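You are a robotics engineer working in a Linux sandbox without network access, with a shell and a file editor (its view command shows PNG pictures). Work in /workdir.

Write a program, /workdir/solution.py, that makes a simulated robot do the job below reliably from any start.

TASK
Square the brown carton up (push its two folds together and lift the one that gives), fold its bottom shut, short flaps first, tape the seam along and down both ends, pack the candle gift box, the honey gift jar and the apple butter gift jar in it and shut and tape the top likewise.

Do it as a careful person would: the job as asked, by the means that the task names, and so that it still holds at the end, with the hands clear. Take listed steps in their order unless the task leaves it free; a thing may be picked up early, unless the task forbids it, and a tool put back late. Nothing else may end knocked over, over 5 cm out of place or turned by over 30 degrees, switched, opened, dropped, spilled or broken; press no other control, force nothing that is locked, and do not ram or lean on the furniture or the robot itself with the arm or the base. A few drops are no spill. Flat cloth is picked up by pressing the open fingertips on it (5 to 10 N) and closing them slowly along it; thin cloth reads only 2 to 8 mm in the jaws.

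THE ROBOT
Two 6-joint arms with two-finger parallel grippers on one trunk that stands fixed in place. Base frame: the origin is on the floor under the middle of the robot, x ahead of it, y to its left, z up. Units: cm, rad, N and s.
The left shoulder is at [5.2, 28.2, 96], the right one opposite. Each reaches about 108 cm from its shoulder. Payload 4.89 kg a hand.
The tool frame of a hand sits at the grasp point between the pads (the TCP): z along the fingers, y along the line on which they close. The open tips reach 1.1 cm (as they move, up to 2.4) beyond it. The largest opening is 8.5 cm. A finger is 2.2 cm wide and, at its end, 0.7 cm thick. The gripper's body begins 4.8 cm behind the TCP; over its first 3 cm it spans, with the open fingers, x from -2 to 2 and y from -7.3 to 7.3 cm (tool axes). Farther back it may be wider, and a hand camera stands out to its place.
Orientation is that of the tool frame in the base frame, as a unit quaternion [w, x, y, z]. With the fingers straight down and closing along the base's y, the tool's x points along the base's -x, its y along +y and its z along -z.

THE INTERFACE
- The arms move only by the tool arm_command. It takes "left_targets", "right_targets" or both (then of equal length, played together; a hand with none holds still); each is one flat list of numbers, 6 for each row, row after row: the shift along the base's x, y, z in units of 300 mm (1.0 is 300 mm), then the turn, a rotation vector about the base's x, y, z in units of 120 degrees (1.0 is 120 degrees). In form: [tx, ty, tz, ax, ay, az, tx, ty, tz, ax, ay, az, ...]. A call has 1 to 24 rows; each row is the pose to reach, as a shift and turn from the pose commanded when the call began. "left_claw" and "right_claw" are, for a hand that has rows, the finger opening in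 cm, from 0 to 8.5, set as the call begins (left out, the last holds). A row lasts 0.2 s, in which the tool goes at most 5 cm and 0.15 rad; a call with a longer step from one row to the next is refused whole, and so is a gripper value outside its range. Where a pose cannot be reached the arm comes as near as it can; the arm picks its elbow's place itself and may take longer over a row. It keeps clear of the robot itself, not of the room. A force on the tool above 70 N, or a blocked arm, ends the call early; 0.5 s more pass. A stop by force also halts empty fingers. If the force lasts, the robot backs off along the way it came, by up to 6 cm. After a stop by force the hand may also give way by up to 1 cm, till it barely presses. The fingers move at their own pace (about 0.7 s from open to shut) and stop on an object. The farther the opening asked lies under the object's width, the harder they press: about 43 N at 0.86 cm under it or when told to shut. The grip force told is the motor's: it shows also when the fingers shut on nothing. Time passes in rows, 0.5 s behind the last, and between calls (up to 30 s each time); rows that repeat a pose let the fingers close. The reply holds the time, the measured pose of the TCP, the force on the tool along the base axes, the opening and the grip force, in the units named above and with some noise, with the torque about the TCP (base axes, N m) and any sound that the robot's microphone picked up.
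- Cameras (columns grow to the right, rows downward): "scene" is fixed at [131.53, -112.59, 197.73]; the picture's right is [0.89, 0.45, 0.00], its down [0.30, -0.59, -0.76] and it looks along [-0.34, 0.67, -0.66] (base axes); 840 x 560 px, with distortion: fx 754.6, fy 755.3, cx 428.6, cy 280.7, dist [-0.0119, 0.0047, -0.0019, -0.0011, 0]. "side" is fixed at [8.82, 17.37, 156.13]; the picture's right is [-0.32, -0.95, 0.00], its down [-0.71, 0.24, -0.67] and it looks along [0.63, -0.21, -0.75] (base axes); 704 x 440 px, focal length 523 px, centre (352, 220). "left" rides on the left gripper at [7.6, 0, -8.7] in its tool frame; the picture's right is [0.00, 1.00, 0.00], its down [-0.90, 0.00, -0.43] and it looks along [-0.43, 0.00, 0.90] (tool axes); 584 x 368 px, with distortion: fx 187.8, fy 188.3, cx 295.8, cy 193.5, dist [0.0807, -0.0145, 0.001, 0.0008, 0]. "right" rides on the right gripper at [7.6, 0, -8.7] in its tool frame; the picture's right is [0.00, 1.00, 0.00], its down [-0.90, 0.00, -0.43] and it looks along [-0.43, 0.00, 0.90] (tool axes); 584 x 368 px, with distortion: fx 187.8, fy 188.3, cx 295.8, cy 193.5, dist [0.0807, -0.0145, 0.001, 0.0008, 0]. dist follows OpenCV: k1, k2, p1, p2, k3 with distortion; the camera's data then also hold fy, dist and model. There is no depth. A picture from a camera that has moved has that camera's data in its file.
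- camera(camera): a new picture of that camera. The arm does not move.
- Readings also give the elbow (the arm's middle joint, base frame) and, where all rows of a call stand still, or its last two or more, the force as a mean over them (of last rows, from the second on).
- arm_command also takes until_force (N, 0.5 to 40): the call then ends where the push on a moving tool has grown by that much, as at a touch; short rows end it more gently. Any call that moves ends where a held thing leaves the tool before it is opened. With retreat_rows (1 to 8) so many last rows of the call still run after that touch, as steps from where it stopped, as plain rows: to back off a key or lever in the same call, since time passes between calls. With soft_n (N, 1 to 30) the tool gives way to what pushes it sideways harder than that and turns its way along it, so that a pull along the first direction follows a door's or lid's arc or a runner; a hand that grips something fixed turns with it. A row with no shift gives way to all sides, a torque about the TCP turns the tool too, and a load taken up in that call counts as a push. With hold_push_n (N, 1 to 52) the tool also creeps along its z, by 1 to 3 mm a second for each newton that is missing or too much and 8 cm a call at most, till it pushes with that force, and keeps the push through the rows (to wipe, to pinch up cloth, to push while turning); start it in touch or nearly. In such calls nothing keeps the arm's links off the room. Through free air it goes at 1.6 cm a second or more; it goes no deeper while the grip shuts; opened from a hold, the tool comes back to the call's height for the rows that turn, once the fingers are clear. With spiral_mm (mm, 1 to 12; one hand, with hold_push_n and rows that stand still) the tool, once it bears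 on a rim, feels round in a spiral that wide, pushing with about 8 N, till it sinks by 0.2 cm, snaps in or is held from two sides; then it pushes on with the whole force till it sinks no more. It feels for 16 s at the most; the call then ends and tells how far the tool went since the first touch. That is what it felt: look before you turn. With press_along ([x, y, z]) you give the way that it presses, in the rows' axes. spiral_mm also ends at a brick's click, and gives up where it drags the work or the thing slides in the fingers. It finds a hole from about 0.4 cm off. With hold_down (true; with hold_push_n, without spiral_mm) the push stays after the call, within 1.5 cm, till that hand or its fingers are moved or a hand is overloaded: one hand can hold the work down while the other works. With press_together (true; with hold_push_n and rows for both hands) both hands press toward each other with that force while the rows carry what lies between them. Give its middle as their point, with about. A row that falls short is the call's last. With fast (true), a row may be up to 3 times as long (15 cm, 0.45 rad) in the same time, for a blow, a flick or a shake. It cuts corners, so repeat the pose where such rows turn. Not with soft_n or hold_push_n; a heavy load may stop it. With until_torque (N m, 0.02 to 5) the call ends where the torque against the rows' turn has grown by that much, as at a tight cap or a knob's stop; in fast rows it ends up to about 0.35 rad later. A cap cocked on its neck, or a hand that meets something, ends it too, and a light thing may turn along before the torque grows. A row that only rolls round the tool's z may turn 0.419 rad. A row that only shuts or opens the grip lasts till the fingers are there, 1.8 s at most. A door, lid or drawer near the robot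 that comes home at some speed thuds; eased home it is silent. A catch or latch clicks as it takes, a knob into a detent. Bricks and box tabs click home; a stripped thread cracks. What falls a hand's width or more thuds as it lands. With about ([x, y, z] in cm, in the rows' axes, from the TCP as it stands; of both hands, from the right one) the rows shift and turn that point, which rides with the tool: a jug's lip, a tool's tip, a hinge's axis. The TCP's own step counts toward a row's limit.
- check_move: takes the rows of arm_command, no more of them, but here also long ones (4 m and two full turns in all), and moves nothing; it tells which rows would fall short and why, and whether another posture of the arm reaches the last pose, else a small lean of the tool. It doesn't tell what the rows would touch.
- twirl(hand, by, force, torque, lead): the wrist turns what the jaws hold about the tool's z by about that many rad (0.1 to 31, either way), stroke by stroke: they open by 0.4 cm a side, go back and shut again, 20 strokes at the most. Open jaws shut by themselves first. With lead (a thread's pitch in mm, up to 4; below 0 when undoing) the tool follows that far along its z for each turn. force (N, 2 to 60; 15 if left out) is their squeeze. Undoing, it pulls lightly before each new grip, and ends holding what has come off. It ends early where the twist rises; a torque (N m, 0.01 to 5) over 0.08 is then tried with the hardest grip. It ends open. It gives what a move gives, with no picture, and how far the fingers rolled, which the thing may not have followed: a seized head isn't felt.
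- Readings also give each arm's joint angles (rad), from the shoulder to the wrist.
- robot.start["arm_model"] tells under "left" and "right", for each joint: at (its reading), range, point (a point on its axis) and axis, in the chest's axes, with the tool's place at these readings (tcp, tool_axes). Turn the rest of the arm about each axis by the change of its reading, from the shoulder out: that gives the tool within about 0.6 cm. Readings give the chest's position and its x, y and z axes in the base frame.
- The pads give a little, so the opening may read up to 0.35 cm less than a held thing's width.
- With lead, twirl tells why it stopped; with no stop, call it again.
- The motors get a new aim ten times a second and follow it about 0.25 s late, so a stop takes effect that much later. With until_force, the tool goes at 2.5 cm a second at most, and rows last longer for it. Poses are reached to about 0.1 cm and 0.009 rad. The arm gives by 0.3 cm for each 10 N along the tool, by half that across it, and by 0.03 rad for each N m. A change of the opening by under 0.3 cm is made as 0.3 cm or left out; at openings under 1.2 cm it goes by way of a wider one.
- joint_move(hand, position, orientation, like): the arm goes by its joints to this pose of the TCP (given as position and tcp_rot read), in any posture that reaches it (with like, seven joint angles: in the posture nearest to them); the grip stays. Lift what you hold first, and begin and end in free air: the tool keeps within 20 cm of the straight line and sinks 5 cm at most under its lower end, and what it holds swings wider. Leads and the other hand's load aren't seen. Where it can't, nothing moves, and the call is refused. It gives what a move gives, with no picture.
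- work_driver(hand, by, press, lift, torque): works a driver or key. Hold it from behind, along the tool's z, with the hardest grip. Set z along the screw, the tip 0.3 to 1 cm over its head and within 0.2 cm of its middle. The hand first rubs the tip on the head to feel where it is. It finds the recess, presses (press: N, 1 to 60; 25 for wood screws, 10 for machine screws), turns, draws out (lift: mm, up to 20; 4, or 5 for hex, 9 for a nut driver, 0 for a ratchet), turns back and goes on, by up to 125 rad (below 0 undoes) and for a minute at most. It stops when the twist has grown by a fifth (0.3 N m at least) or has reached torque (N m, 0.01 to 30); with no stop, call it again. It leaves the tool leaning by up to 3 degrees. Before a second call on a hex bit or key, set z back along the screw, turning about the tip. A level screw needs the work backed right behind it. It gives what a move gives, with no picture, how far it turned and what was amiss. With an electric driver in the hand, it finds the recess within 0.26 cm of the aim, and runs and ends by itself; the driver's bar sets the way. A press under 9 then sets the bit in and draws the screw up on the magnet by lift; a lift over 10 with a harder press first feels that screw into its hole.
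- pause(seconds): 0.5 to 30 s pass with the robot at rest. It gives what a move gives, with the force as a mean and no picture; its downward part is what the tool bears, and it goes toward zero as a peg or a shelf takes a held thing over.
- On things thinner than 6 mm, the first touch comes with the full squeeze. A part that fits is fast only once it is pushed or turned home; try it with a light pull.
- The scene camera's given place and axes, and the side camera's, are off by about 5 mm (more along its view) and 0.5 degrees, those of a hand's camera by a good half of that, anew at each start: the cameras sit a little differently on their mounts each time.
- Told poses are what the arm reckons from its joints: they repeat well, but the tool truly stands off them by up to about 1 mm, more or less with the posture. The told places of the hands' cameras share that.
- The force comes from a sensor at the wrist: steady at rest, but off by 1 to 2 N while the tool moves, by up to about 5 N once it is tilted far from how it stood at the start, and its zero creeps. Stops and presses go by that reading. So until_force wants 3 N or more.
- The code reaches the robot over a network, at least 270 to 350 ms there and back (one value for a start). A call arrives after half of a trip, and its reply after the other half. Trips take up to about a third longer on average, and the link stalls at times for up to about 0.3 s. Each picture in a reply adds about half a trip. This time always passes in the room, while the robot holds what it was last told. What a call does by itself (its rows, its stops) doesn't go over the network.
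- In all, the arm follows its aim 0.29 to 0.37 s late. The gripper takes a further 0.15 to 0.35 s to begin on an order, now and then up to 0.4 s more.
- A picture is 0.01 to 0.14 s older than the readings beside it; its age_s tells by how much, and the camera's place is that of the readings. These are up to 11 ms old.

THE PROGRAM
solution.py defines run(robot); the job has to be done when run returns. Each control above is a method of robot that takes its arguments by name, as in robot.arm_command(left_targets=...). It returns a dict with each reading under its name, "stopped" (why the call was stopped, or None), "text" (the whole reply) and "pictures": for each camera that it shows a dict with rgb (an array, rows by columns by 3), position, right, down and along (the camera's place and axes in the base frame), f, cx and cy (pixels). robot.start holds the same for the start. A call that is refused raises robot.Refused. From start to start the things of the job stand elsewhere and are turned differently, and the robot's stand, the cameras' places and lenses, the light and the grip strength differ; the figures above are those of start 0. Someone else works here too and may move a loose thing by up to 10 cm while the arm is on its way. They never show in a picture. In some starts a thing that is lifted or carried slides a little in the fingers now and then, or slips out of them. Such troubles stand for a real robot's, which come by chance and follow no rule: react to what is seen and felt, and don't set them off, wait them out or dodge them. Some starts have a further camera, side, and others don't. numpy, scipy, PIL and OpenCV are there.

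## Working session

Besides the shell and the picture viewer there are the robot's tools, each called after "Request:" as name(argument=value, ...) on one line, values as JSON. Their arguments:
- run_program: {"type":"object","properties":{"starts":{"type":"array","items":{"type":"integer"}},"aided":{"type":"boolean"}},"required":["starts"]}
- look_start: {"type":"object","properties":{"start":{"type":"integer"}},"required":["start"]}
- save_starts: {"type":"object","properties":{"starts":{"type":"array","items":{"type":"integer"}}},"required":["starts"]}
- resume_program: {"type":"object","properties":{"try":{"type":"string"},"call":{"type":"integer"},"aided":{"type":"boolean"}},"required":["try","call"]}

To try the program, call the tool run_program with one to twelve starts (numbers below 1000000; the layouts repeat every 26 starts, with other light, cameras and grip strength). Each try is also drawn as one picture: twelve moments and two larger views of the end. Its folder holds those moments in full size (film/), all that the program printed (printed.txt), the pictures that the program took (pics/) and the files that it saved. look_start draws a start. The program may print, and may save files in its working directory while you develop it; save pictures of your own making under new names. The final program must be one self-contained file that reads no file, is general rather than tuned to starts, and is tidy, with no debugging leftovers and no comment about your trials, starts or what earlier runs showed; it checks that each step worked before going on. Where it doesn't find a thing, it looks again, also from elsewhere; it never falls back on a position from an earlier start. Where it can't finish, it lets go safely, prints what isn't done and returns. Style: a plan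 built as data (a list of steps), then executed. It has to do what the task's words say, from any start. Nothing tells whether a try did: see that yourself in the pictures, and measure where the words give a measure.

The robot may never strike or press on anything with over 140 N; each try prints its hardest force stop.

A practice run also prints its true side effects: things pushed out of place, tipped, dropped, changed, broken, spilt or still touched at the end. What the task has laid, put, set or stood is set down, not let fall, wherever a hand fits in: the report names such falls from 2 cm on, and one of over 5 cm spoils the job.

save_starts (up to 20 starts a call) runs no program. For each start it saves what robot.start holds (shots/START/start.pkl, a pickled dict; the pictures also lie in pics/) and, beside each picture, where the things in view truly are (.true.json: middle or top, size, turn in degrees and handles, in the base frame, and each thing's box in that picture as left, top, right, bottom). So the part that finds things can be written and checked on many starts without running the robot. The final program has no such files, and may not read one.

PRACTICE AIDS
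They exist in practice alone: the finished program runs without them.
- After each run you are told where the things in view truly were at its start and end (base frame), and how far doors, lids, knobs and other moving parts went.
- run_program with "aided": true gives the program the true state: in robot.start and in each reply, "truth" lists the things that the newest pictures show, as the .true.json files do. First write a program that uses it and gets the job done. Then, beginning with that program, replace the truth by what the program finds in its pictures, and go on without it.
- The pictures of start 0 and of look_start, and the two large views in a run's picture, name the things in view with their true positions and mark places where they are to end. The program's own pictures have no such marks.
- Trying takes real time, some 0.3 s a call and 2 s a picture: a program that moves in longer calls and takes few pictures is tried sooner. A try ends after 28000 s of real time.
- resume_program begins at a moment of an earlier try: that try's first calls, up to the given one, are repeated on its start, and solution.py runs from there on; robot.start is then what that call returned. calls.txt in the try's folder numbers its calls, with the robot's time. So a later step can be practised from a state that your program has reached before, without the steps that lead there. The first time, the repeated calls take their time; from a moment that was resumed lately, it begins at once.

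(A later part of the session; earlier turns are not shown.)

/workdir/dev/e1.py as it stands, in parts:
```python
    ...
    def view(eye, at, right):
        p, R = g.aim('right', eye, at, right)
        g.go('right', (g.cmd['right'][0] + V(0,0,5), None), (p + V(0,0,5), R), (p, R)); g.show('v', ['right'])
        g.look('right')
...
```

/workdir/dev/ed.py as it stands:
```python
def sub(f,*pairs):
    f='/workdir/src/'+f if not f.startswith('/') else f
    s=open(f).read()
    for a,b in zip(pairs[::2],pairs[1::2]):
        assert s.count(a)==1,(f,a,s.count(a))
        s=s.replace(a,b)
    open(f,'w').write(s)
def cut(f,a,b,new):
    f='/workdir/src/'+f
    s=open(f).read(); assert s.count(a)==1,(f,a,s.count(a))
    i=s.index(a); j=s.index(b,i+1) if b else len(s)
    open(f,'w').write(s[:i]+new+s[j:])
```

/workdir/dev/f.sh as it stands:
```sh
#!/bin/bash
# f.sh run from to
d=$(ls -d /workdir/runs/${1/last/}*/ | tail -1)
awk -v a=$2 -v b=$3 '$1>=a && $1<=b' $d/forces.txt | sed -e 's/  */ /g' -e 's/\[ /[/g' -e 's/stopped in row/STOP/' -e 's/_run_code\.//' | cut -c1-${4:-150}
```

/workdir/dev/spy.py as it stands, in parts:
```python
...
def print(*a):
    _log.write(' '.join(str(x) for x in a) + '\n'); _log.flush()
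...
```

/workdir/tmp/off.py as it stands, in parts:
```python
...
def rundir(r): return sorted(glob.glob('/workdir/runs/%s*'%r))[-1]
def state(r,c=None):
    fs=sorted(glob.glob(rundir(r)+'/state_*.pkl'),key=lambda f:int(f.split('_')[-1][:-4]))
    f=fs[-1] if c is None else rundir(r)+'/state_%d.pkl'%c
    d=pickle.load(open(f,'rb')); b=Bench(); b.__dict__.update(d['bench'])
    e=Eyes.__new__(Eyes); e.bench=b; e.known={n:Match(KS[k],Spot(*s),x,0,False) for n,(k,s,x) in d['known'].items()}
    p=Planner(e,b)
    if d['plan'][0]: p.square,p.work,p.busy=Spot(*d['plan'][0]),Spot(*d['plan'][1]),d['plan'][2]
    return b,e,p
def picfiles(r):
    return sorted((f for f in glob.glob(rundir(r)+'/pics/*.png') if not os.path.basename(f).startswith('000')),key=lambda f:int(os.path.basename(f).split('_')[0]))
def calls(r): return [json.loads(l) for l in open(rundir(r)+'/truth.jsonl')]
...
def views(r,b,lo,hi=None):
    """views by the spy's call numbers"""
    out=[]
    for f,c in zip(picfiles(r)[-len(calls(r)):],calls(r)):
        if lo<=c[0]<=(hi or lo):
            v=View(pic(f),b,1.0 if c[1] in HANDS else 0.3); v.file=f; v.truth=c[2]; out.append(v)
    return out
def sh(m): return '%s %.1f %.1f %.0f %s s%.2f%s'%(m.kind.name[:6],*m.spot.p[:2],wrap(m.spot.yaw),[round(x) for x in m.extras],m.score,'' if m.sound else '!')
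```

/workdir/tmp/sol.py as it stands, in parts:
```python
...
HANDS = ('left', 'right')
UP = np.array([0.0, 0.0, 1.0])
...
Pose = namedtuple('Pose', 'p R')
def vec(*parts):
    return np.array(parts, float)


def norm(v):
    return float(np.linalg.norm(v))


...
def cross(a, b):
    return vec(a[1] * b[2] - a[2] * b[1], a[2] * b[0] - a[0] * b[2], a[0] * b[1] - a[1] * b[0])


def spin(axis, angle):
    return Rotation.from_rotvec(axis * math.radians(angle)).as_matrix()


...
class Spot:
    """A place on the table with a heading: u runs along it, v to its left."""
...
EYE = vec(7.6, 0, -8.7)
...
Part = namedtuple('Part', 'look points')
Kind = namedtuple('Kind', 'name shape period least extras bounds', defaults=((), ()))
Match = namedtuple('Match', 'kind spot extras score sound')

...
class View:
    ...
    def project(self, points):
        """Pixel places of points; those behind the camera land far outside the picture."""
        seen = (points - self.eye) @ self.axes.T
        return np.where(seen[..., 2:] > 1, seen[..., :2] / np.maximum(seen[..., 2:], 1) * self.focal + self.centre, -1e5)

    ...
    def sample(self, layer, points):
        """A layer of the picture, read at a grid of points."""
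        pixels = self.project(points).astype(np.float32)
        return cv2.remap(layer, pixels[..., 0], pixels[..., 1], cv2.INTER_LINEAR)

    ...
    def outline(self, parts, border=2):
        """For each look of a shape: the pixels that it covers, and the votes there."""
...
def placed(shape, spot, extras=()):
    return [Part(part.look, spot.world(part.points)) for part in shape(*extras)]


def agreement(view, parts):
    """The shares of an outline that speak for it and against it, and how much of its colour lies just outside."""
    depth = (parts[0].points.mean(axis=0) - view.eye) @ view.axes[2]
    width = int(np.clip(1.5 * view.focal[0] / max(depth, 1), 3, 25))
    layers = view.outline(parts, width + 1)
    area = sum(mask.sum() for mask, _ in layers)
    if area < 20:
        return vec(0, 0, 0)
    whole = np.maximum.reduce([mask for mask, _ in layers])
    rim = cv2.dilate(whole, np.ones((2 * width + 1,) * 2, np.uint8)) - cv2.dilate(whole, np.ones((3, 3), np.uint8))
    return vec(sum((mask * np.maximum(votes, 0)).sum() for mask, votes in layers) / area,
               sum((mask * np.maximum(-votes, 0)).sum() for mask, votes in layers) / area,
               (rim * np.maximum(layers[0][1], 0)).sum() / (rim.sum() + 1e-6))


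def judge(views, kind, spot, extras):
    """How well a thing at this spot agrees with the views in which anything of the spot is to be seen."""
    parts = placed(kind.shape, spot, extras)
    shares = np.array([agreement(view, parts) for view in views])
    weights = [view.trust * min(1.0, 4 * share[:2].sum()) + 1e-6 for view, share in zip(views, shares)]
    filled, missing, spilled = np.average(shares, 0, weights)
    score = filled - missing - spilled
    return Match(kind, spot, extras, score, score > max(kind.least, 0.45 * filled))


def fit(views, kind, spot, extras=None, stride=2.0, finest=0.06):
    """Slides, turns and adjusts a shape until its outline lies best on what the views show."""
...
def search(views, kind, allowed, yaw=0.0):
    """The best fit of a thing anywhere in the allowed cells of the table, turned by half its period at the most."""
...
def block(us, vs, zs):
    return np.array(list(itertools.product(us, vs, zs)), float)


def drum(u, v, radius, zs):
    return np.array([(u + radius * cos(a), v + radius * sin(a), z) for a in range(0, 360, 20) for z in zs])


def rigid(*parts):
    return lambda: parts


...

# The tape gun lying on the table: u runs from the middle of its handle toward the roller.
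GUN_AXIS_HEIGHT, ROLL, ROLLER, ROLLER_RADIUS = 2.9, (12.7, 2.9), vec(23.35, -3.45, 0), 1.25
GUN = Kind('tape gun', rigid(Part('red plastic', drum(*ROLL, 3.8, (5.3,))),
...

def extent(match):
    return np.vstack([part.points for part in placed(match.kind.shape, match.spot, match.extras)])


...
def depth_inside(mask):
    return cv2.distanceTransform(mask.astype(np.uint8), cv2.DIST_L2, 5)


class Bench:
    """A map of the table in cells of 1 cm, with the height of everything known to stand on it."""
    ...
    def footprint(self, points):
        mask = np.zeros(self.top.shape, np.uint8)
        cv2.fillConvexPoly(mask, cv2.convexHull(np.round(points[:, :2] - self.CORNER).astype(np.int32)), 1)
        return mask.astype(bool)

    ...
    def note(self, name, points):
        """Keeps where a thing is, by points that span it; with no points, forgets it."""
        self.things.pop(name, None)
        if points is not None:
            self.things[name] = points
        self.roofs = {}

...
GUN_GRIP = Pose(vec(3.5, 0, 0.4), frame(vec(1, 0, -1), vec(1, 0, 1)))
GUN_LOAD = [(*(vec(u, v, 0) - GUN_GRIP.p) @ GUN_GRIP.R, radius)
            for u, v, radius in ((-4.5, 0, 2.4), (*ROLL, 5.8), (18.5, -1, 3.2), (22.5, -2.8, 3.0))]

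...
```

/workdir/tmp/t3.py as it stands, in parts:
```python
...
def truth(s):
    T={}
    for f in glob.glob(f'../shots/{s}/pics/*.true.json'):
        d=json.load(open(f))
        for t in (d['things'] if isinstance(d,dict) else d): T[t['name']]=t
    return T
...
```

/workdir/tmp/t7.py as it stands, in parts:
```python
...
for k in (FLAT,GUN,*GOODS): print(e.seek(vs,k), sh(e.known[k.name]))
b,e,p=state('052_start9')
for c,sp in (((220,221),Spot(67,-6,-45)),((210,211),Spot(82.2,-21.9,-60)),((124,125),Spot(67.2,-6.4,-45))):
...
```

```bash
cd /workdir; dev/f.sh 056_start24 140 175 140; cd tmp; cat > t13.py <<'E'
from off import *
for r in sys.argv[1:]:
    b,e,p=state(r); F={int(l.split()[0]):l for l in open(rundir(r)+'/forces.txt')}
    out=[]
    for c in calls(r):
        prev=F.get(c[0]-1,'')
        if c[1]=='right' and ('take.grip' in prev or 'tape.gauge' in prev):
            v=views(r,b,c[0])[0]
            R=np.column_stack([cross(v.axes[0],(v.axes[2]*0.902-v.axes[1]*0.431)),v.axes[0],v.axes[2]*0.902-v.axes[1]*0.431]); hand=Pose(v.eye-R@EYE,R)
            face = np.dstack([*np.meshgrid(np.arange(-5, 5, 0.1), np.arange(-5, 5, 0.1)), np.full((100, 100), 2.4)])
            points = hand.p + (face + vec(*ROLL, 0) - GUN_GRIP.p) @ GUN_GRIP.R @ hand.R.T
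            red = v.sample(v.colours['red'], points) * (np.hypot(face[..., 0], face[..., 1]) < 5)
            out.append('%d %s g%s a%.0f'%(c[0],((face * red[..., None]).sum(axis=(0, 1))[:2] / (red.sum() + 1e-6)).round(2),re.findall(r'g(\d+)',prev)[-1],red.sum()/100))
    print(r,' | '.join(out))
E
python3 t13.py 056_start{16,17,18,19,20,21,22,23,24} 055_start{9,12,15}
```

```text
140 369 tape.take l [-18.4 -0.6 30.1] F[-2 0 -1] w8.5 g0 r [49.9 7.3 7.2] F[1 0 -2] w2.2 g27 
141 371 inspect.travel l [-18.5 -0.7 29.9] F[-2 -1 0] w8.5 g0 r [49.9 7.3 7.3] F[1 0 -2] w2.2 g27 
143 377 gauge.travel l [-18.6 -0.7 29.9] F[-1 0 -1] w8.5 g0 r [28. 1.6 22. ] F[1 0 -3] w2.2 g27 
144 380 gauge.travel l [-18.6 -0.7 29.9] F[-2 -1 -1] w8.5 g0 r [22.2 -0.9 24.1] F[1 0 -3] w2.2 g27 
145 383 gauge.feel l [-18.6 -0.7 29.9] F[-2 0 -1] w8.5 g0 r [22.3 -0.9 20.9] F[1 0 -1] w2.2 g27 STOP 13 (right hand): the force on the tool 
146 384 tape.gauge l [-18.6 -0.7 29.9] F[-2 0 -1] w8.5 g0 r [22.3 -1. 23.8] F[1 0 -3] w2.2 g27 
148 386 let_go.back_off l [-18.6 -0.7 32. ] F[-2 -1 -1] w8.5 g0 r [22.3 -1. 23.9] F[1 0 -2] w2.2 g27 
149 388 let_go.back_off l [-18.6 -0.7 32. ] F[-3 0 -1] w8.5 g0 r [22.3 -0.9 32. ] F[1 0 -3] w2.2 g27 
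150 394 put_back.travel l [-18.6 -0.7 32. ] F[-2 -1 -1] w8.5 g0 r [46.4 7.2 13.2] F[1 0 -2] w2.2 g27 
151 396 put_back.travel l [-18.6 -0.7 32. ] F[-2 -1 -1] w8.5 g0 r [49.9 7.3 8.3] F[0 0 -1] w2.2 g27 
152 401 put_back.feel l [-18.6 -0.7 32. ] F[-2 -1 -1] w8.5 g0 r [50. 7.3 3.4] F[1 0 -1] w2.2 g27 STOP 19 (right hand): the force on the tool
153 403 put_back.release l [-18.6 -0.7 32. ] F[-2 -1 -2] w8.5 g0 r [50. 7.3 3.5] F[1 0 2] w6.1 g0 
154 405 let_go.put_back l [-18.6 -0.7 32. ] F[-2 -1 -1] w8.5 g0 r [48.4 5. 12.2] F[1 0 2] w6.1 g0 
155 411 inspect.travel l [-18.6 -0.7 30.8] F[-2 0 0] w8.5 g0 r [35. 5.5 18.8] F[1 0 0] w8.5 g0 
156 416 inspect.travel l [-18.6 -0.7 29.8] F[-2 0 0] w8.5 g0 r [19.4 -0.8 29.9] F[1 0 0] w8.5 g0 
159 422 inspect.travel l [-18.6 -0.7 29.8] F[-2 0 -1] w8.5 g0 r [47.2 6.3 18.6] F[0 1 2] w8.5 g0 
161 428 inspect.travel l [-18.6 -0.7 29.8] F[-2 0 -1] w8.5 g0 r [48.7 5.6 14.4] F[1 1 3] w8.5 g0 
162 430 inspect.travel l [-18.6 -0.7 29.8] F[-2 0 -1] w8.5 g0 r [48.7 5.6 14.3] F[1 1 3] w8.5 g0 
164 431 tape.take l [-18.6 -0.7 29.8] F[-2 0 -1] w8.5 g0 r [49.1 5.3 9.5] F[1 0 2] w6.0 g0 
165 435 take.approach l [-18.6 -0.7 29.8] F[-2 0 -1] w8.5 g0 r [50.3 7.1 3.3] F[1 0 3] w6.0 g0 
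166 438 take.grip l [-18.6 -0.7 29.8] F[-2 0 -1] w8.5 g0 r [50.3 7.1 3.3] F[0 1 3] w2.2 g27 
168 440 tape.take l [-18.5 -0.7 29.8] F[-2 0 -1] w8.5 g0 r [50.3 7.1 7.3] F[1 1 -2] w2.2 g27 
169 441 inspect.travel l [-18.5 -0.7 29.9] F[-2 0 -1] w8.5 g0 r [50.3 7.1 7.3] F[1 0 -2] w2.2 g27 
171 447 gauge.travel l [-18.5 -0.7 29.9] F[-2 -1 0] w8.5 g0 r [28.1 1.6 22. ] F[1 0 -2] w2.2 g27 
172 450 gauge.travel l [-18.5 -0.7 29.9] F[-2 0 0] w8.5 g0 r [22.3 -1. 24.1] F[2 0 -3] w2.2 g27 
173 453 gauge.feel l [-18.5 -0.7 29.9] F[-2 0 0] w8.5 g0 r [22.3 -1. 20.9] F[1 0 -1] w2.2 g27 STOP 14 (right hand): the force on the tool ch
174 454 tape.gauge l [-18.5 -0.7 29.9] F[-2 -1 0] w8.5 g0 r [22.2 -1. 23.8] F[0 0 -3] w2.2 g27 
056_start16 145 [0.11 0.12] g36 a47 | 153 [0.12 0.13] g36 a47 | 340 [0.13 0.09] g36 a47 | 348 [0.14 0.1 ] g36 a47
056_start17 121 [-0.17 -0.15] g41 a43 | 129 [-0.17 -0.16] g40 a43 | 314 [-0.01 -0.11] g41 a45 | 322 [-0.01 -0.12] g41 a45
056_start18 113 [-0.11 -0.42] g35 a44 | 121 [ 2.04 -0.56] g35 a33 | 142 [-0.02 -0.37] g35 a45 | 150 [-0.02 -0.37] g35 a45 | 362 [-0.1  -0.39] g35 a45 | 370 [-0.58 -0.56] g35 a36 | 389 [ 0.07 -0.39] g35 a45 | 397 [ 2.13 -0.46] g35 a32 | 429 [-0.04 -0.4 ] g35 a44 | 437 [-0.04 -0.39] g35 a44
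056_start19 146 [-0.2  -0.38] g20 a44 | 154 [-0.47 -0.51] g20 a39 | 339 [-0.24 -0.41] g20 a43 | 347 [-0.62 -0.58] g20 a36 | 366 [-0.23 -0.45] g20 a44 | 374 [-0.62 -0.57] g20 a37 | 393 [-0.22 -0.39] g20 a44 | 401 [-0.52 -0.53] g19 a38
056_start20 146 [-0.58 -0.3 ] g38 a40 | 154 [-2.2  -0.82] g38 a23
056_start21 155 [0.02 0.17] g37 a48 | 163 [-0.3   0.02] g37 a39 | 181 [0.05 0.14] g37 a48 | 189 [0.05 0.16] g37 a48
056_start22 137 [-0.11  0.27] g23 a44 | 144 [-0.14  0.26] g23 a44 | 327 [-0.02  0.29] g23 a45 | 334 [-0.06  0.29] g22 a44
056_start23 120 [ 0.13 -0.23] g23 a47 | 128 [-0.27 -0.42] g23 a39 | 312 [ 0.17 -0.3 ] g23 a47 | 320 [-0.13 -0.38] g23 a41
056_start24 139 [ 0.03 -0.31] g27 a46 | 147 [-0.36 -0.45] g27 a39 | 167 [-0.02 -0.37] g27 a46 | 175 [-0.38 -0.45] g27 a39 | 195 [ 0.07 -0.36] g27 a46 | 203 [-0.37 -0.47] g27 a38
055_start9 147 [-0.04 -0.  ] g36 a49 | 155 [-0.03 -0.01] g36 a49 | 342 [ 0.11 -0.03] g36 a49 | 350 [ 0.11 -0.02] g36 a49
055_start12 149 [-0.58 -0.16] g37 a40 | 157 [-0.82 -0.3 ] g37 a35 | 363 [-0.41 -0.18] g37 a40 | 371 [-0.4  -0.17] g36 a40
055_start15 157 [-0.32 -0.06] g23 a42 | 165 [-0.31 -0.05] g23 a42 | 354 [-0.34 -0.11] g22 a42 | 362 [-0.36 -0.1 ] g22 a42
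```

```bash
cd /workdir/tmp; cat > t14.py <<'E'
from off import *
ims=[]
for a in sys.argv[1:]:
    r,cs=a.split(':')
    for f,c in zip(picfiles(r)[-len(calls(r)):],calls(r)):
        if str(c[0]) in cs.split(','):
            im=cv2.imread(f); im=cv2.resize(im,(584,368))[0:300,140:480].copy(); cv2.putText(im,'%s %d'%(r[-2:],c[0]),(5,18),0,0.6,(0,255,255),2); ims.append(im)
while len(ims)%4: ims.append(ims[0]*0)
cv2.imwrite('a.png',np.vstack([np.hstack(ims[i:i+4]) for i in range(0,len(ims),4)]))
E
python3 t14.py 056_start24:139,147 056_start18:113,121,362,370 056_start20:146,154
```

```text
(no output)
```

View /workdir/tmp/a.png

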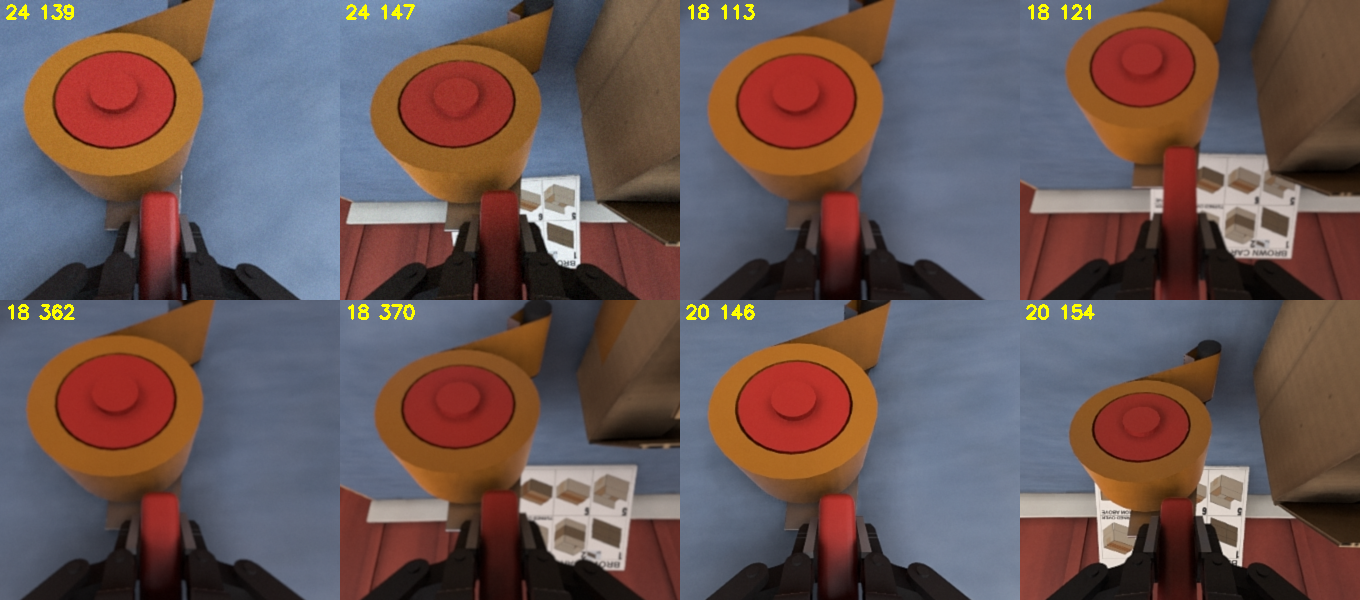

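```bash
cd /workdir/tmp; dev=../dev; $dev/f.sh 056_start21 195 200 150; $dev/f.sh 056_start20 155 158; python3 - <<'E'
from off import *
ims=[]
for r,cs in (('056_start20',(163,164)),('056_start21',(204,205)),('052_start9',(223,224))):
    for f,c in zip(picfiles(r)[-len(calls(r)):],calls(r)):
        if c[0] in cs:
            im=cv2.imread(f); im=cv2.resize(im,(584,368)) if c[1] in HANDS else cv2.resize(im[130:400,250:680],(584,368)); cv2.putText(im,'%s %d'%(r[-2:],c[0]),(5,18),0,0.6,(0,255,255),2); ims.append(im)
            t=c[2]; t=t['things'] if isinstance(t,dict) else t
            print(r,c[0],[k for k in (t or []) if 'gun' in k['name']])
cv2.imwrite('a.png',np.hstack([np.vstack(ims[i:i+2]) for i in range(0,6,2)]))
E
```

```text
195 490 tape.shut_flaps l [-4.1 0.9 23.5] F[0 0 1] w5.2 g1 r [21.5 1.3 23.8] F[0 -2 -4] w2.2 g37 
196 492 tape.shut_flaps l [-4.2 0.8 22.5] F[0 0 6] w3.9 g0 r [21.5 1.3 23.8] F[0 -2 -4] w2.2 g37 
197 494 tape.shut_flaps l [-4.2 0.8 21.6] F[0 0 5] w3.8 g0 r [21.5 1.3 23.8] F[0 -2 -4] w2.2 g37 
198 497 tape.lay_strip l [-4.2 0.8 21.8] F[1 1 5] w3.8 g0 r [18.2 1.2 33. ] F[0 -2 0] w0.0 g30 STOP 4 (right hand): the held thing left the tool;
199 499 let_go.back_off l [-4.2 0.8 31.8] F[0 0 -1] w3.8 g0 r [18.2 1.2 33. ] F[0 -2 0] w0.0 g29 
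200 504 inspect.travel l [-19. 0.3 32.1] F[0 0 -1] w8.5 g0 r [18. -0.3 32.2] F[0 3 2] w8.5 g0 
155 411 let_go.back_off l [-18.8 -1.2 32. ] F[0 1 1] w8.5 g0 r [22. -1.2 23.8] F[-1 0 -6] w2.2 g38 
156 413 let_go.back_off l [-18.8 -1.2 32. ] F[0 1 1] w8.5 g0 r [22. -1.2 32. ] F[-1 0 -6] w2.2 g38 
157 417 put_back.travel l [-18.8 -1.2 32. ] F[0 1 1] w8.5 g0 r [42.3 0.7 22.2] F[-1 0 -1] w0.0 g28 STOP 14 (right hand): the held thing left the tool
158 423 inspect.travel l [-18.4 -0.8 29.8] F[0 1 2] w8.5 g0 r [22.9 -0.1 27.7] F[-1 -1 -1] w8.5 g0 
056_start20 163 [{'name': 'red tape gun', 'centre': [97.9, -39.1, 78.9], 'size': [30.7, 12.5, 5.8], 'yaw': 95.0, 'tilt': 90, 'foot_top_z': [67.6, 90.3], 'handles': [[98.7, -48.4, 77.2]]}]
056_start20 164 [{'name': 'red tape gun', 'centre': [97.9, -39.1, 78.9], 'size': [30.7, 12.5, 5.8], 'yaw': 95.0, 'tilt': 90, 'foot_top_z': [67.6, 90.3], 'handles': [[98.7, -48.4, 77.2]]}]
056_start21 204 [{'name': 'red tape gun', 'centre': [98.0, -35.3, 78.9], 'size': [30.7, 12.5, 5.8], 'yaw': 125.0, 'tilt': 90, 'foot_top_z': [67.6, 90.3], 'handles': [[103.4, -42.9, 77.2]]}]
056_start21 205 [{'name': 'red tape gun', 'centre': [98.0, -35.3, 78.9], 'size': [30.7, 12.5, 5.8], 'yaw': 125.0, 'tilt': 90, 'foot_top_z': [67.6, 90.3], 'handles': [[103.4, -42.9, 77.2]]}]
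052_start9 223 [{'name': 'red tape gun', 'centre': [62.9, 10.3, 76.9], 'size': [30.7, 12.5, 5.8], 'yaw': -150.0, 'tilt': 180, 'foot_top_z': [74.0, 79.8], 'handles': [[71.9, 13.5, 76.9]]}]
052_start9 224 [{'name': 'red tape gun', 'centre': [62.9, 10.3, 76.9], 'size': [30.7, 12.5, 5.8], 'yaw': -150.0, 'tilt': 180, 'foot_top_z': [74.0, 79.8], 'handles': [[71.9, 13.5, 76.9]]}]
```

View /workdir/tmp/a.png

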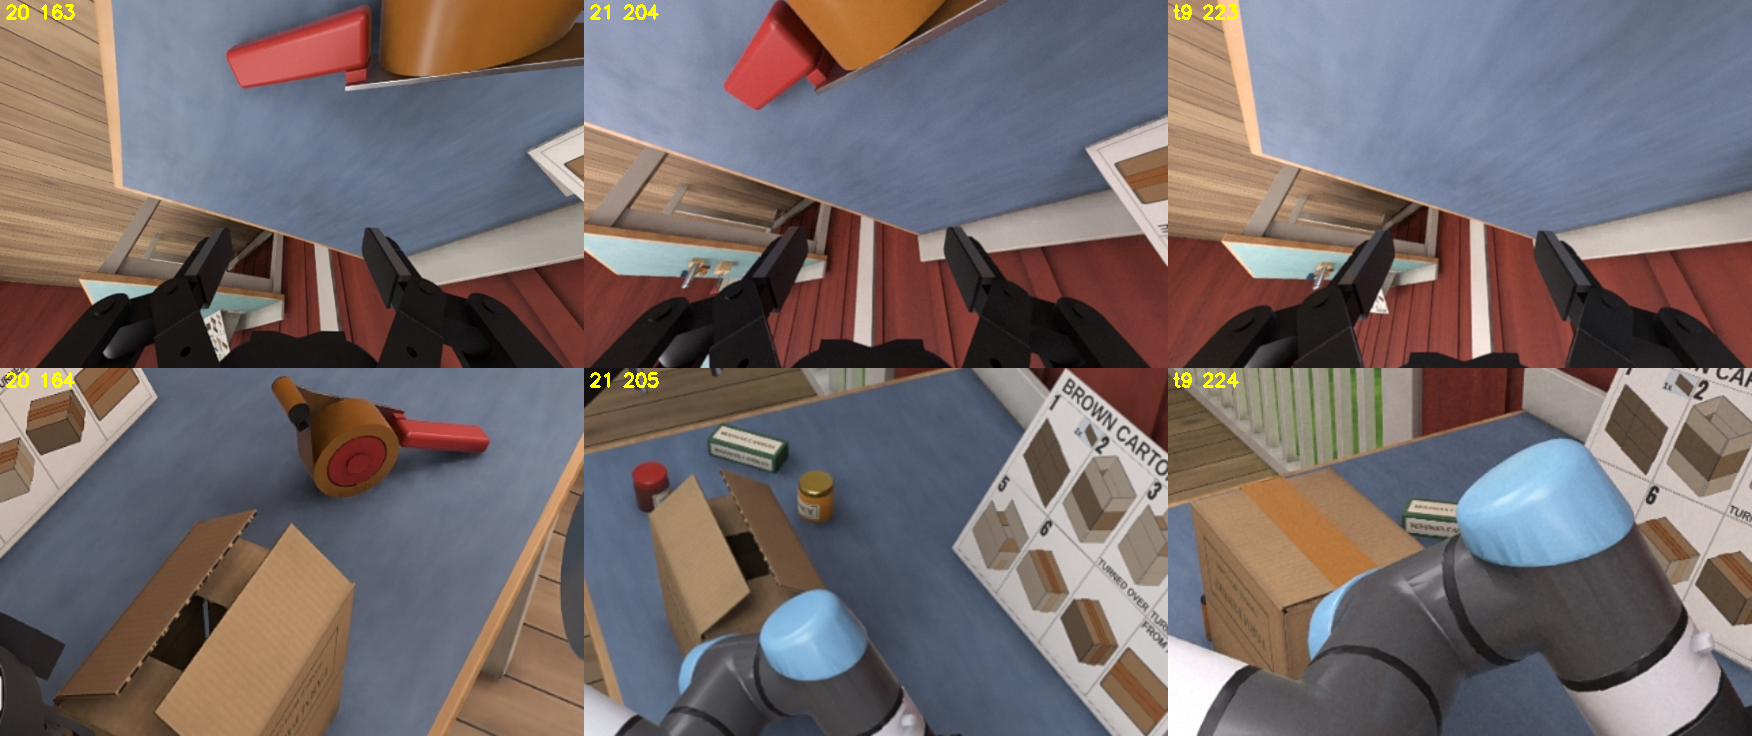

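```bash
cd /workdir; grep -n "tape g" runs/056_start25/log.txt | head; dev/f.sh 056_start25 125 146 120 | head -12;  for s in runs/05[3-6]*; do grep -m2 "tape g" $s/log.txt | awk -v s=${s:5} '{printf "%s %s %s %s %s | ", (NR==1?s:""), $2,$5,$6,$7}'; echo; done
```

```text
3:   see 10 tape g 122.3 -41.4 80  s0.39 
32:   see 130 tape g 122.8 -41.2 79  s0.70 err -0.4 0.2 1
36:   see 137 tape g 122.7 -41.3 79  s0.69 err -0.3 0.2 1
40:   see 144 tape g 122.8 -41.2 79  s0.70 err -0.4 0.2 1
125 333 attempt2.fold_long_flaps l [-0.8 9.9 32.7] F[0 0 0] w6.0 g0 r [-1.1 -10.6 32.8] F[2 1 0] w6.0 g0 
126 339 inspect.travel l [-19.9 -0.1 30.1] F[1 -1 -1] w8.5 g0 r [18. -0.6 30.1] F[1 1 0] w8.5 g0 
129 345 inspect.travel l [-19.9 -0.1 30.1] F[1 0 -1] w8.5 g0 r [49.3 11.6 16.1] F[3 -1 0] w8.5 g0 
131 347 let_go.back_off l [-19.9 -0.1 32. ] F[1 -1 -1] w8.5 g0 r [49.3 11.6 16.1] F[2 0 -1] w8.5 g0 
132 350 let_go.back_off l [-19.9 -0.1 32. ] F[1 -1 -1] w8.5 g0 r [49.4 11.6 28.1] F[3 0 -1] w8.5 g0 
133 355 inspect.travel l [-20. -0.8 30.1] F[1 -1 0] w8.5 g0 r [18. -0.9 30.2] F[1 1 1] w8.5 g0 
136 361 inspect.travel l [-20. -0.8 30.1] F[0 0 -1] w8.5 g0 r [49.7 12.2 16. ] F[2 -1 -1] w8.5 g0 
138 363 let_go.back_off l [-20. -0.8 32. ] F[0 -1 -1] w8.5 g0 r [49.7 12.2 16. ] F[2 -1 -1] w8.5 g0 
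139 366 let_go.back_off l [-20. -0.8 32. ] F[1 -1 -1] w8.5 g0 r [49.7 12.2 27.9] F[3 -1 -1] w8.5 g0 
140 371 inspect.travel l [-20. -0.8 30. ] F[0 0 0] w8.5 g0 r [17.9 -0.8 30. ] F[2 1 1] w8.5 g0 
143 377 inspect.travel l [-20. -0.8 30. ] F[0 -1 -1] w8.5 g0 r [49.7 12.1 16.1] F[3 -1 0] w8.5 g0 
145 379 let_go.back_off l [-20. -0.8 31.9] F[1 -1 -1] w8.5 g0 r [49.7 12.1 16.1] F[3 0 -1] w8.5 g0 
053_start0 10 102.6 -41.5 54 |  124 102.8 -41.6 54 | 
053_start1 10 105.7 -52.7 54 |  127 105.7 -52.5 54 | 
053_start13 10 39.3 -97.4 21 | 
053_start14 10 104.3 -36.1 74 |  118 104.5 -36.2 73 | 
054_start13 10 39.3 -97.4 21 | 
054_start2 10 108.1 -53.4 37 |  137 108.0 -53.1 36 | 
054_start3 10 109.5 -53.4 67 |  133 109.5 -53.3 66 | 
054_start4 10 35.0 -88.8 6 |  148 35.4 -88.3 6 | 
054_start5 10 109.8 -33.8 31 |  110 109.4 -33.7 31 | 
054_start6 10 111.1 -38.2 66 |  143 110.9 -38.0 66 | 
055_start10 10 111.5 -44.9 61 |  131 111.3 -44.6 61 | 
055_start11 10 99.3 -37.8 42 |  114 99.6 -38.1 42 | 
055_start12 11 103.3 -51.4 49 |  142 103.5 -51.4 48 | 
055_start13 10 39.3 -97.4 21 |  147 39.5 -97.2 21 | 
055_start15 10 False   |  17 102.3 -44.7 47 | 
055_start7 10 115.9 -47.4 40 | 
055_start8 10 101.9 -49.3 54 | 
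055_start9 10 116.3 -42.2 68 |  131 116.1 -42.2 68 | 
056_start16 10 96.7 -36.8 60 |  138 96.6 -36.9 60 | 
056_start17 10 110.2 -36.1 45 |  105 110.1 -35.7 46 | 
056_start18 10 101.8 -37.5 42 |  107 102.0 -37.4 42 | 
056_start19 10 114.6 -35.5 76 |  130 115.1 -35.5 75 | 
056_start20 10 102.3 -55.7 54 |  130 102.6 -55.8 54 | 
056_start21 10 107.4 -40.1 60 |  139 107.5 -39.9 60 | 
056_start22 10 102.3 -49.5 54 |  130 102.0 -49.3 54 | 
056_start23 10 96.0 -41.7 52 |  114 96.2 -41.5 52 | 
056_start24 10 113.2 -37.0 60 |  122 113.2 -36.9 61 | 
056_start25 10 122.3 -41.4 80 |  130 122.8 -41.2 79 | 
```

```bash
cd /workdir/tmp; cat > t13.py <<'E'
from off import *
from scipy.optimize import minimize
PARTS=[Part('red plastic', drum(*ROLL, 3.8, (2.4,))), Part('red plastic', block((2, 6.9), (-1.0, 1.0), (-1.7, 1.7))), Part('tape', drum(*ROLL, 5.65, (-2.4, 2.4)))]
def grip_of(s):
    R=spin(vec(0,1,0),s[3]*5); c=vec(*ROLL,0)
    return Pose(c+R@(GUN_GRIP.p-c)-s[:3],R@GUN_GRIP.R)
def est(v,hand):
    def score(s):
        g=grip_of(s)
        return sum(float((m*w).sum()) for m,w in v.outline([Part(p.look,hand.p+(p.points-g.p)@g.R@hand.R.T) for p in PARTS]))/1000
    t=time.time()
    s=np.zeros(4)
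    for size in (1.0,0.3):
        s=minimize(lambda s:-score(s),s,method='Nelder-Mead',options=dict(initial_simplex=s+np.vstack([np.zeros(4),np.eye(4)*size]),xatol=0.01,fatol=1e-3)).x
    return s,score(s),time.time()-t
for r in sys.argv[1:]:
    b,e,p=state(r); F={int(l.split()[0]):l for l in open(rundir(r)+'/forces.txt')}
    out=[]
    for c in calls(r):
        prev=F.get(c[0]-1,'')
        if c[1]=='right' and ('take.grip' in prev or 'tape.gauge' in prev):
            v=views(r,b,c[0])[0]
            z=v.axes[2]*0.902-v.axes[1]*0.431; R=np.column_stack([cross(v.axes[0],z),v.axes[0],z]); hand=Pose(v.eye-R@EYE,R)
            s,sc,t=est(v,hand); g=grip_of(s)
            if 'take.grip' in prev: g0,s0=g,s; out.append('\n  %d %s p%.1f'%(c[0],(g.p-GUN_GRIP.p).round(2),s[3]*5))
            else: out.append('-> %s p%.1f sc%.0f %.1fs'%((g.p-g0.p).round(2),(s[3]-s0[3])*5,sc,t))
    print(r,' '.join(out))
E
python3 t13.py 056_start{16,18,19,20,21,23,24} 055_start12
```

```text
056_start16 
  145 [ 0.03 -0.08 -0.03] p0.9 -> [-0.09 -0.01  0.27] p1.4 sc25 0.1s 
  340 [-0.06 -0.07  0.15] p1.7 -> [-0.04 -0.01  0.09] p0.4 sc25 0.1s
056_start18 
  113 [-0.08  0.38  0.41] p1.5 -> [-3.72  0.04  0.79] p0.1 sc19 0.1s 
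  142 [-0.08  0.36  0.34] p1.7 -> [-0.01  0.    0.16] p1.2 sc24 0.1s 
  362 [-0.07  0.35  0.4 ] p1.8 -> [-0.14  0.01 -0.09] p-4.7 sc21 0.1s 
  389 [-0.19  0.37  0.44] p2.5 -> [-3.39  0.07  0.13] p-1.4 sc20 0.1s 
  429 [-0.08  0.36  0.3 ] p1.2 -> [-0.09 -0.01  0.23] p1.1 sc24 0.1s
056_start19 
  146 [0.02 0.34 0.5 ] p2.3 -> [-0.11  0.03 -0.05] p-3.0 sc22 0.1s 
  339 [-0.03  0.34  0.5 ] p1.7 -> [-0.15  0.02  0.07] p-3.2 sc21 0.1s 
  366 [-0.03  0.38  0.53] p2.0 -> [-0.16 -0.    0.16] p-2.7 sc21 0.1s 
  393 [-0.03  0.34  0.57] p2.3 -> [-0.11  0.03 -0.07] p-3.3 sc22 0.1s
056_start20 
  146 [-0.04  0.14  0.83] p1.5 -> [-0.25  0.05  0.69] p-9.7 sc16 0.0s
056_start21 
  155 [ 0.16 -0.12  0.04] p1.6 -> [-0.3  -0.02  0.06] p-3.4 sc23 0.1s 
  181 [ 0.08 -0.1   0.16] p2.2 -> [-0.04 -0.03  0.15] p0.8 sc25 0.0s
056_start23 
  120 [-0.02  0.28  0.06] p1.4 -> [-0.16  0.01  0.05] p-3.4 sc22 0.1s 
  312 [-0.11  0.32  0.1 ] p1.3 -> [-0.05 -0.   -0.03] p-2.3 sc23 0.0s
056_start24 
  139 [-0.01  0.31  0.22] p1.8 -> [-0.12  0.01 -0.04] p-3.7 sc23 0.0s 
  167 [-0.05  0.35  0.34] p2.0 -> [-0.05 -0.03 -0.07] p-3.2 sc23 0.1s 
  195 [-0.1   0.34  0.28] p1.8 -> [-0.14 -0.02  0.12] p-2.9 sc22 0.1s
055_start12 
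  149 [-0.13 -0.02  0.96] p1.8 -> [-0.15  0.03  0.13] p-1.7 sc21 0.1s 
  363 [-0.24 -0.01  1.  ] p2.3 -> [-0.05  0.01  0.08] p0.6 sc22 0.1s
```

```bash
cd /workdir/tmp; python3 - <<'E'
from off import *
r='052_start9'; b=Bench(); ims=[]
for v in views(r,b,200,262):
    px=v.project(vec(62.9,10.3,77)); d=norm(v.eye-vec(62.9,10.3,77))
    if 0<px[0]<v.size[0] and 0<px[1]<v.size[1] and len(ims)<8:
        im=cv2.imread(v.file); w=int(v.focal[0]/d*22)
        im=cv2.getRectSubPix(im,(2*w,2*w),tuple(px)); ims.append(cv2.resize(im,(300,300),interpolation=cv2.INTER_CUBIC))
while len(ims)%4: ims.append(ims[0]*0)
cv2.imwrite('a.png',np.vstack([np.hstack(ims[i:i+4]) for i in range(0,len(ims),4)]))
E
```

```text
(no output)
```

View /workdir/tmp/a.png

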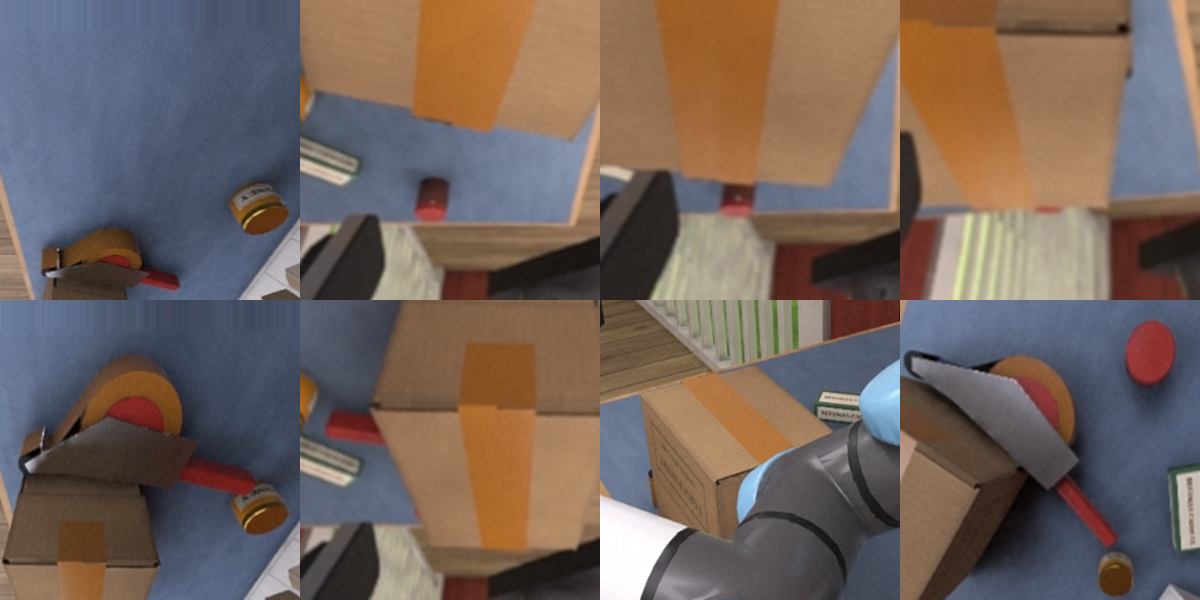

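```bash
cd /workdir/dev; python3 - <<'E'
from ed import *
cut('3_sight.py','# The tape gun lying on the table','def extent(match)','''# The tape gun: its x runs from the middle of the handle toward the roller, its z away from its side plate.
GUN_HALF_WIDTH, ROLL, ROLLER, ROLLER_RADIUS = 2.9, vec(12.7, 2.9, 0), vec(23.35, -3.45, 0), 1.25
HUB = Part('red plastic', drum(*ROLL[:2], 3.8, (2.4,)))
HANDLE = Part('red plastic', block((-6.2, 6.9), (-1.0, 1.0), (-1.6, 1.6)))
TAPE = Part('tape', drum(*ROLL[:2], 5.65, (-2.4, 2.4)))
NOSE = Part('unseen', drum(*ROLLER[:2], 1.3, (-GUN_HALF_WIDTH, GUN_HALF_WIDTH)))


def resting_gun(roll, pitch, *parts):
    """The gun on the table, rolled about its handle and with its front raised; the parts are those in sight then."""
    R = spin(vec(0, -1, 0), pitch) @ spin(vec(1, 0, 0), roll)
    lowest = min((part.points @ R[2]).min() for part in parts)
    return Kind('tape gun', rigid(*(Part(part.look, part.points @ R.T - UP * lowest) for part in parts)), 360, 0.33)


GUN = resting_gun(0, 0, HUB, HANDLE, TAPE, NOSE)
GUN_PLATE_UP = resting_gun(180, 0, Part('red plastic', np.minimum(HANDLE.points, 4.5)),
                           Part('tape', TAPE.points[TAPE.points[:, 1] > 3]), NOSE)
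GUN_ON_ROLL, GUN_ON_ROLLER = resting_gun(-90, 23, HANDLE, TAPE, NOSE), resting_gun(90, 7, HANDLE, TAPE, NOSE)
GUNS = (GUN, GUN_PLATE_UP, GUN_ON_ROLL, GUN_ON_ROLLER)


''')
E
cd ..; sed -i 's/GUN_AXIS_HEIGHT/GUN_HALF_WIDTH/g; s/(\*ROLL, 5.8)/(*ROLL[:2], 5.8)/' src/*.py; cat src/[0-9]*.py > tmp/sol.py; cd tmp; cat > t15.py <<'E'
from off import *
for r,lo,hi in (('056_start20',163,164),('056_start20',165,171),('056_start21',204,205),('056_start21',206,212),('052_start9',225,231),('055_start11',309,309),('056_start16',138,138),('056_start16',1,10)):
    b,e,p=state(r) if r[:3]!='052' else state('055_start9'); vs=views(r,b,lo,hi); 
    if r[:3]=='052': b.things={}
    b.note(GUN.name,None); allowed=b.inset>-2
    if r[:3]!='052' and hi>10:
        for o,pts in b.things.items(): allowed=allowed&(depth_inside(~b.footprint(pts))>1.5)
    t=time.time(); ms=[search(vs,k,allowed) for k in GUNS]
    T=[k for v in vs for k in ((v.truth['things'] if isinstance(v.truth,dict) else v.truth) or []) if 'gun' in k['name']]
    print(r,len(vs),[sh(m)[7:] for m in ms],'%.1fs'%(time.time()-t),T and (T[0]['handles'],T[0]['yaw'],T[0].get('tilt')))
E
python3 t15.py
```

```text
056_start20 2 ['99.2 -47.1 82 [] s0.24!', '98.9 -47.6 -96 [] s0.36', '98.9 -48.2 95 [] s0.56', '99.2 -47.8 96 [] s0.42'] 1.1s ([[98.7, -48.4, 77.2]], 95.0, 90)
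056_start20 5 ['99.2 -47.6 81 [] s0.20!', '98.5 -47.8 105 [] s0.21!', '98.9 -48.0 96 [] s0.42', '99.4 -47.3 95 [] s0.33!'] 2.0s ([[98.7, -48.4, 77.2]], 95.0, 90)
056_start21 2 ['103.5 -43.0 114 [] s0.30!', '104.2 -43.8 144 [] s0.39', '103.0 -42.9 124 [] s0.64', '103.0 -42.8 125 [] s0.52'] 0.9s ([[103.4, -42.9, 77.2]], 125.0, 90)
056_start21 5 ['103.7 -43.3 110 [] s-0.00!', '103.2 -43.5 140 [] s0.12!', '103.3 -43.0 123 [] s0.28!', '103.3 -42.5 125 [] s0.23!'] 1.8s ([[103.4, -42.9, 77.2]], 125.0, 90)
052_start9 5 ['70.8 13.2 15 [] s-0.08!', '71.9 13.9 38 [] s0.33!', '72.3 13.8 21 [] s0.10!', '72.5 13.7 23 [] s0.08!'] 1.8s ([[71.9, 13.5, 76.9]], -150.0, 180)
055_start11 1 ['127.8 -29.4 142 [] s0.64', '127.2 -29.1 -37 [] s0.81', '126.4 -28.9 -57 [] s0.79', '127.5 -28.1 -42 [] s0.82'] 0.6s ([[128.7, -29.7, 76.9]], 142.0, 0)
056_start16 1 ['96.6 -36.9 59 [] s0.67', '154.4 -29.5 45 [] s0.19!', '104.0 -21.9 25 [] s-0.07!', '96.3 -37.8 79 [] s0.35'] 0.6s ([[96.5, -36.9, 76.9]], 60.0, 0)
056_start16 8 ['96.7 -36.8 60 [] s0.51', '96.0 -36.6 86 [] s0.29!', '96.4 -37.1 77 [] s0.32!', '97.1 -37.3 80 [] s0.29!'] 3.4s ([[96.5, -36.9, 76.9]], 60.0, 0)
```

```bash
cd /workdir/dev; python3 - <<'E'
from ed import *
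sub('3_sight.py',
"Match = namedtuple('Match', 'kind spot extras score sound')","Match = namedtuple('Match', 'kind spot extras score sound')",
'''    """The shares of an outline that speak for it and against it, and how much of its colour lies just outside."""''',
'''    """The shares of an outline that speak for it and against it, how much of its colour lies just outside, and its area."""''',
"        return vec(0, 0, 0)\n    whole","        return vec(0, 0, 0, 0)\n    whole",
"""               (rim * np.maximum(layers[0][1], 0)).sum() / (rim.sum() + 1e-6))""",
"""               (rim * np.maximum(layers[0][1], 0)).sum() / (rim.sum() + 1e-6), area * (depth / view.focal[0]) ** 2)""",
"""    filled, missing, spilled = np.average(shares, 0, weights)
    score = filled - missing - spilled
    return Match(kind, spot, extras, score, score > max(kind.least, 0.45 * filled))
""","""    filled, missing, spilled, _ = np.average(shares, 0, weights)
    explained = sum(view.trust * share[3] * (share[0] - share[1] - share[2]) for view, share in zip(views, shares))
    return Match(kind, spot, extras, explained, filled - missing - spilled > max(kind.least, 0.45 * filled))
""")
E
cd ..; cat src/[0-9]*.py > tmp/sol.py; cd tmp; python3 t15.py | sed -e 's/\[\] //g' -e 's/\(s-*[0-9]*\)\.[0-9]*/\1/g'; cat t4.py; ls ../shots | tr '\n' ' '
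```

```text
056_start20 2 ['99.3 -47.1 82 s41!', '98.5 -46.3 101 s57', '98.9 -48.2 95 s131', '99.2 -47.8 97 s115'] 1.1s ([[98.7, -48.4, 77.2]], 95.0, 90)
056_start20 5 ['99.2 -47.6 81 s106!', '98.6 -47.8 106 s57!', '98.9 -48.0 96 s182', '99.4 -47.3 95 s153!'] 1.9s ([[98.7, -48.4, 77.2]], 95.0, 90)
056_start21 2 ['103.5 -43.0 113 s22!', '104.2 -43.8 144 s37', '103.0 -42.8 124 s94', '103.0 -42.8 125 s92'] 0.9s ([[103.4, -42.9, 77.2]], 125.0, 90)
056_start21 5 ['103.7 -43.3 110 s-15!', '103.0 -43.5 139 s31!', '103.3 -43.0 123 s168!', '103.3 -42.5 125 s150!'] 1.9s ([[103.4, -42.9, 77.2]], 125.0, 90)
052_start9 5 ['70.9 14.0 -170 s-39!', '71.9 13.9 38 s93!', '72.3 13.8 21 s46!', '72.5 13.7 23 s37!'] 1.3s ([[71.9, 13.5, 76.9]], -150.0, 180)
055_start11 1 ['127.7 -29.5 141 s42', '127.2 -29.1 -37 s12', '127.3 -29.5 166 s29', '127.7 -28.6 169 s24'] 0.7s ([[128.7, -29.7, 76.9]], 142.0, 0)
056_start16 1 ['96.6 -36.9 59 s142', '154.4 -29.5 45 s16!', '104.0 -21.9 25 s-6!', '96.3 -37.8 79 s62'] 0.6s ([[96.5, -36.9, 76.9]], 60.0, 0)
056_start16 8 ['96.7 -36.8 60 s619', '96.0 -36.5 86 s193!', '96.4 -37.1 77 s288!', '97.1 -37.3 81 s305!'] 3.4s ([[96.5, -36.9, 76.9]], 60.0, 0)
from sol import *
import pickle,time,sys
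class R:
    def __init__(s,d): s.start=d
for s in range(26):
    d=pickle.load(open(f'../shots/{s}/start.pkl','rb')); j=Job(R(d)); b=j.bench
    views=[View(p,b,1.0 if c in HANDS else 0.4) for c,p in d['pictures'].items()]
    b.find_top(views); ok=[j.eyes.seek(views,k) for k in (FLAT,GUN,*GOODS)]
    if not all(ok): print(s,ok); continue
    b.find_obstacles(); j.eyes.expect(FLAT,printed_end(views,j.eyes.spot(FLAT))); p=j.planner; t=time.time()
    try: p.choose()
    except Trouble as e: print(e)
    f=j.eyes.spot(FLAT); mm=p.making_margins(p.work); sm=p.squaring_margins(p.square)
    print(s,'flat %.0f %.0f %.0f'%(*f.p[:2],wrap(f.yaw)),'sq %.0f %.0f %.0f m%.1f@%d'%(*p.square.p[:2],wrap(p.square.yaw),sm.min(),sm.argmin()),'work %.0f %.0f %.0f m%.1f@%d'%(*p.work.p[:2],wrap(p.work.yaw),mm.min(),mm.argmin()),[int(p.in_the_way(k)) for k in GOODS] if p.busy is not None else '','%.0fs'%(time.time()-t))
print(np.round(mm,1))
0 1 10 11 12 13 14 15 16 17 18 19 2 20 21 22 23 24 25 3 4 5 6 7 8 9 
```

```bash
cd /workdir/tmp; python3 - <<'E'
from off import *
r='052_start9'; b=Bench(); ims=[]; sp=Spot(71.9,13.5,-150)
vs=views(r,b,225,231); m=fit(vs,GUN_PLATE_UP,sp); print(sh(m))
for v in vs:
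    parts=placed(GUN_PLATE_UP.shape,m.spot); print(agreement(v,parts).round(2))
    px=v.project(vec(62.9,10.3,77)); d=norm(v.eye-vec(62.9,10.3,77))
    if 0<px[0]<v.size[0] and 0<px[1]<v.size[1]:
        im=(np.dstack([v.colours['table'],v.colours['amber'],v.colours['red']])*200+v.colours['card'][...,None]*80).astype(np.uint8); w=int(v.focal[0]/d*22)
        for p in parts: cv2.polylines(im,[cv2.convexHull(v.project(p.points).astype(np.int32))],True,(255,255,255),1)
        im=cv2.getRectSubPix(im,(2*w,2*w),tuple(px)); ims.append(cv2.resize(im,(300,300),interpolation=cv2.INTER_CUBIC))
cv2.imwrite('a.png',np.hstack(ims))
E
```

```text
tape g 71.3 13.2 -145 [] s105.31!
[5.100e-01 5.000e-02 0.000e+00 9.412e+01]
[0. 0. 0. 0.]
[  0.43   0.16   0.   133.46]
[5.300e-01 9.000e-02 3.000e-02 8.402e+01]
[1.7000e-01 3.9000e-01 1.0000e-02 1.0459e+02]
```

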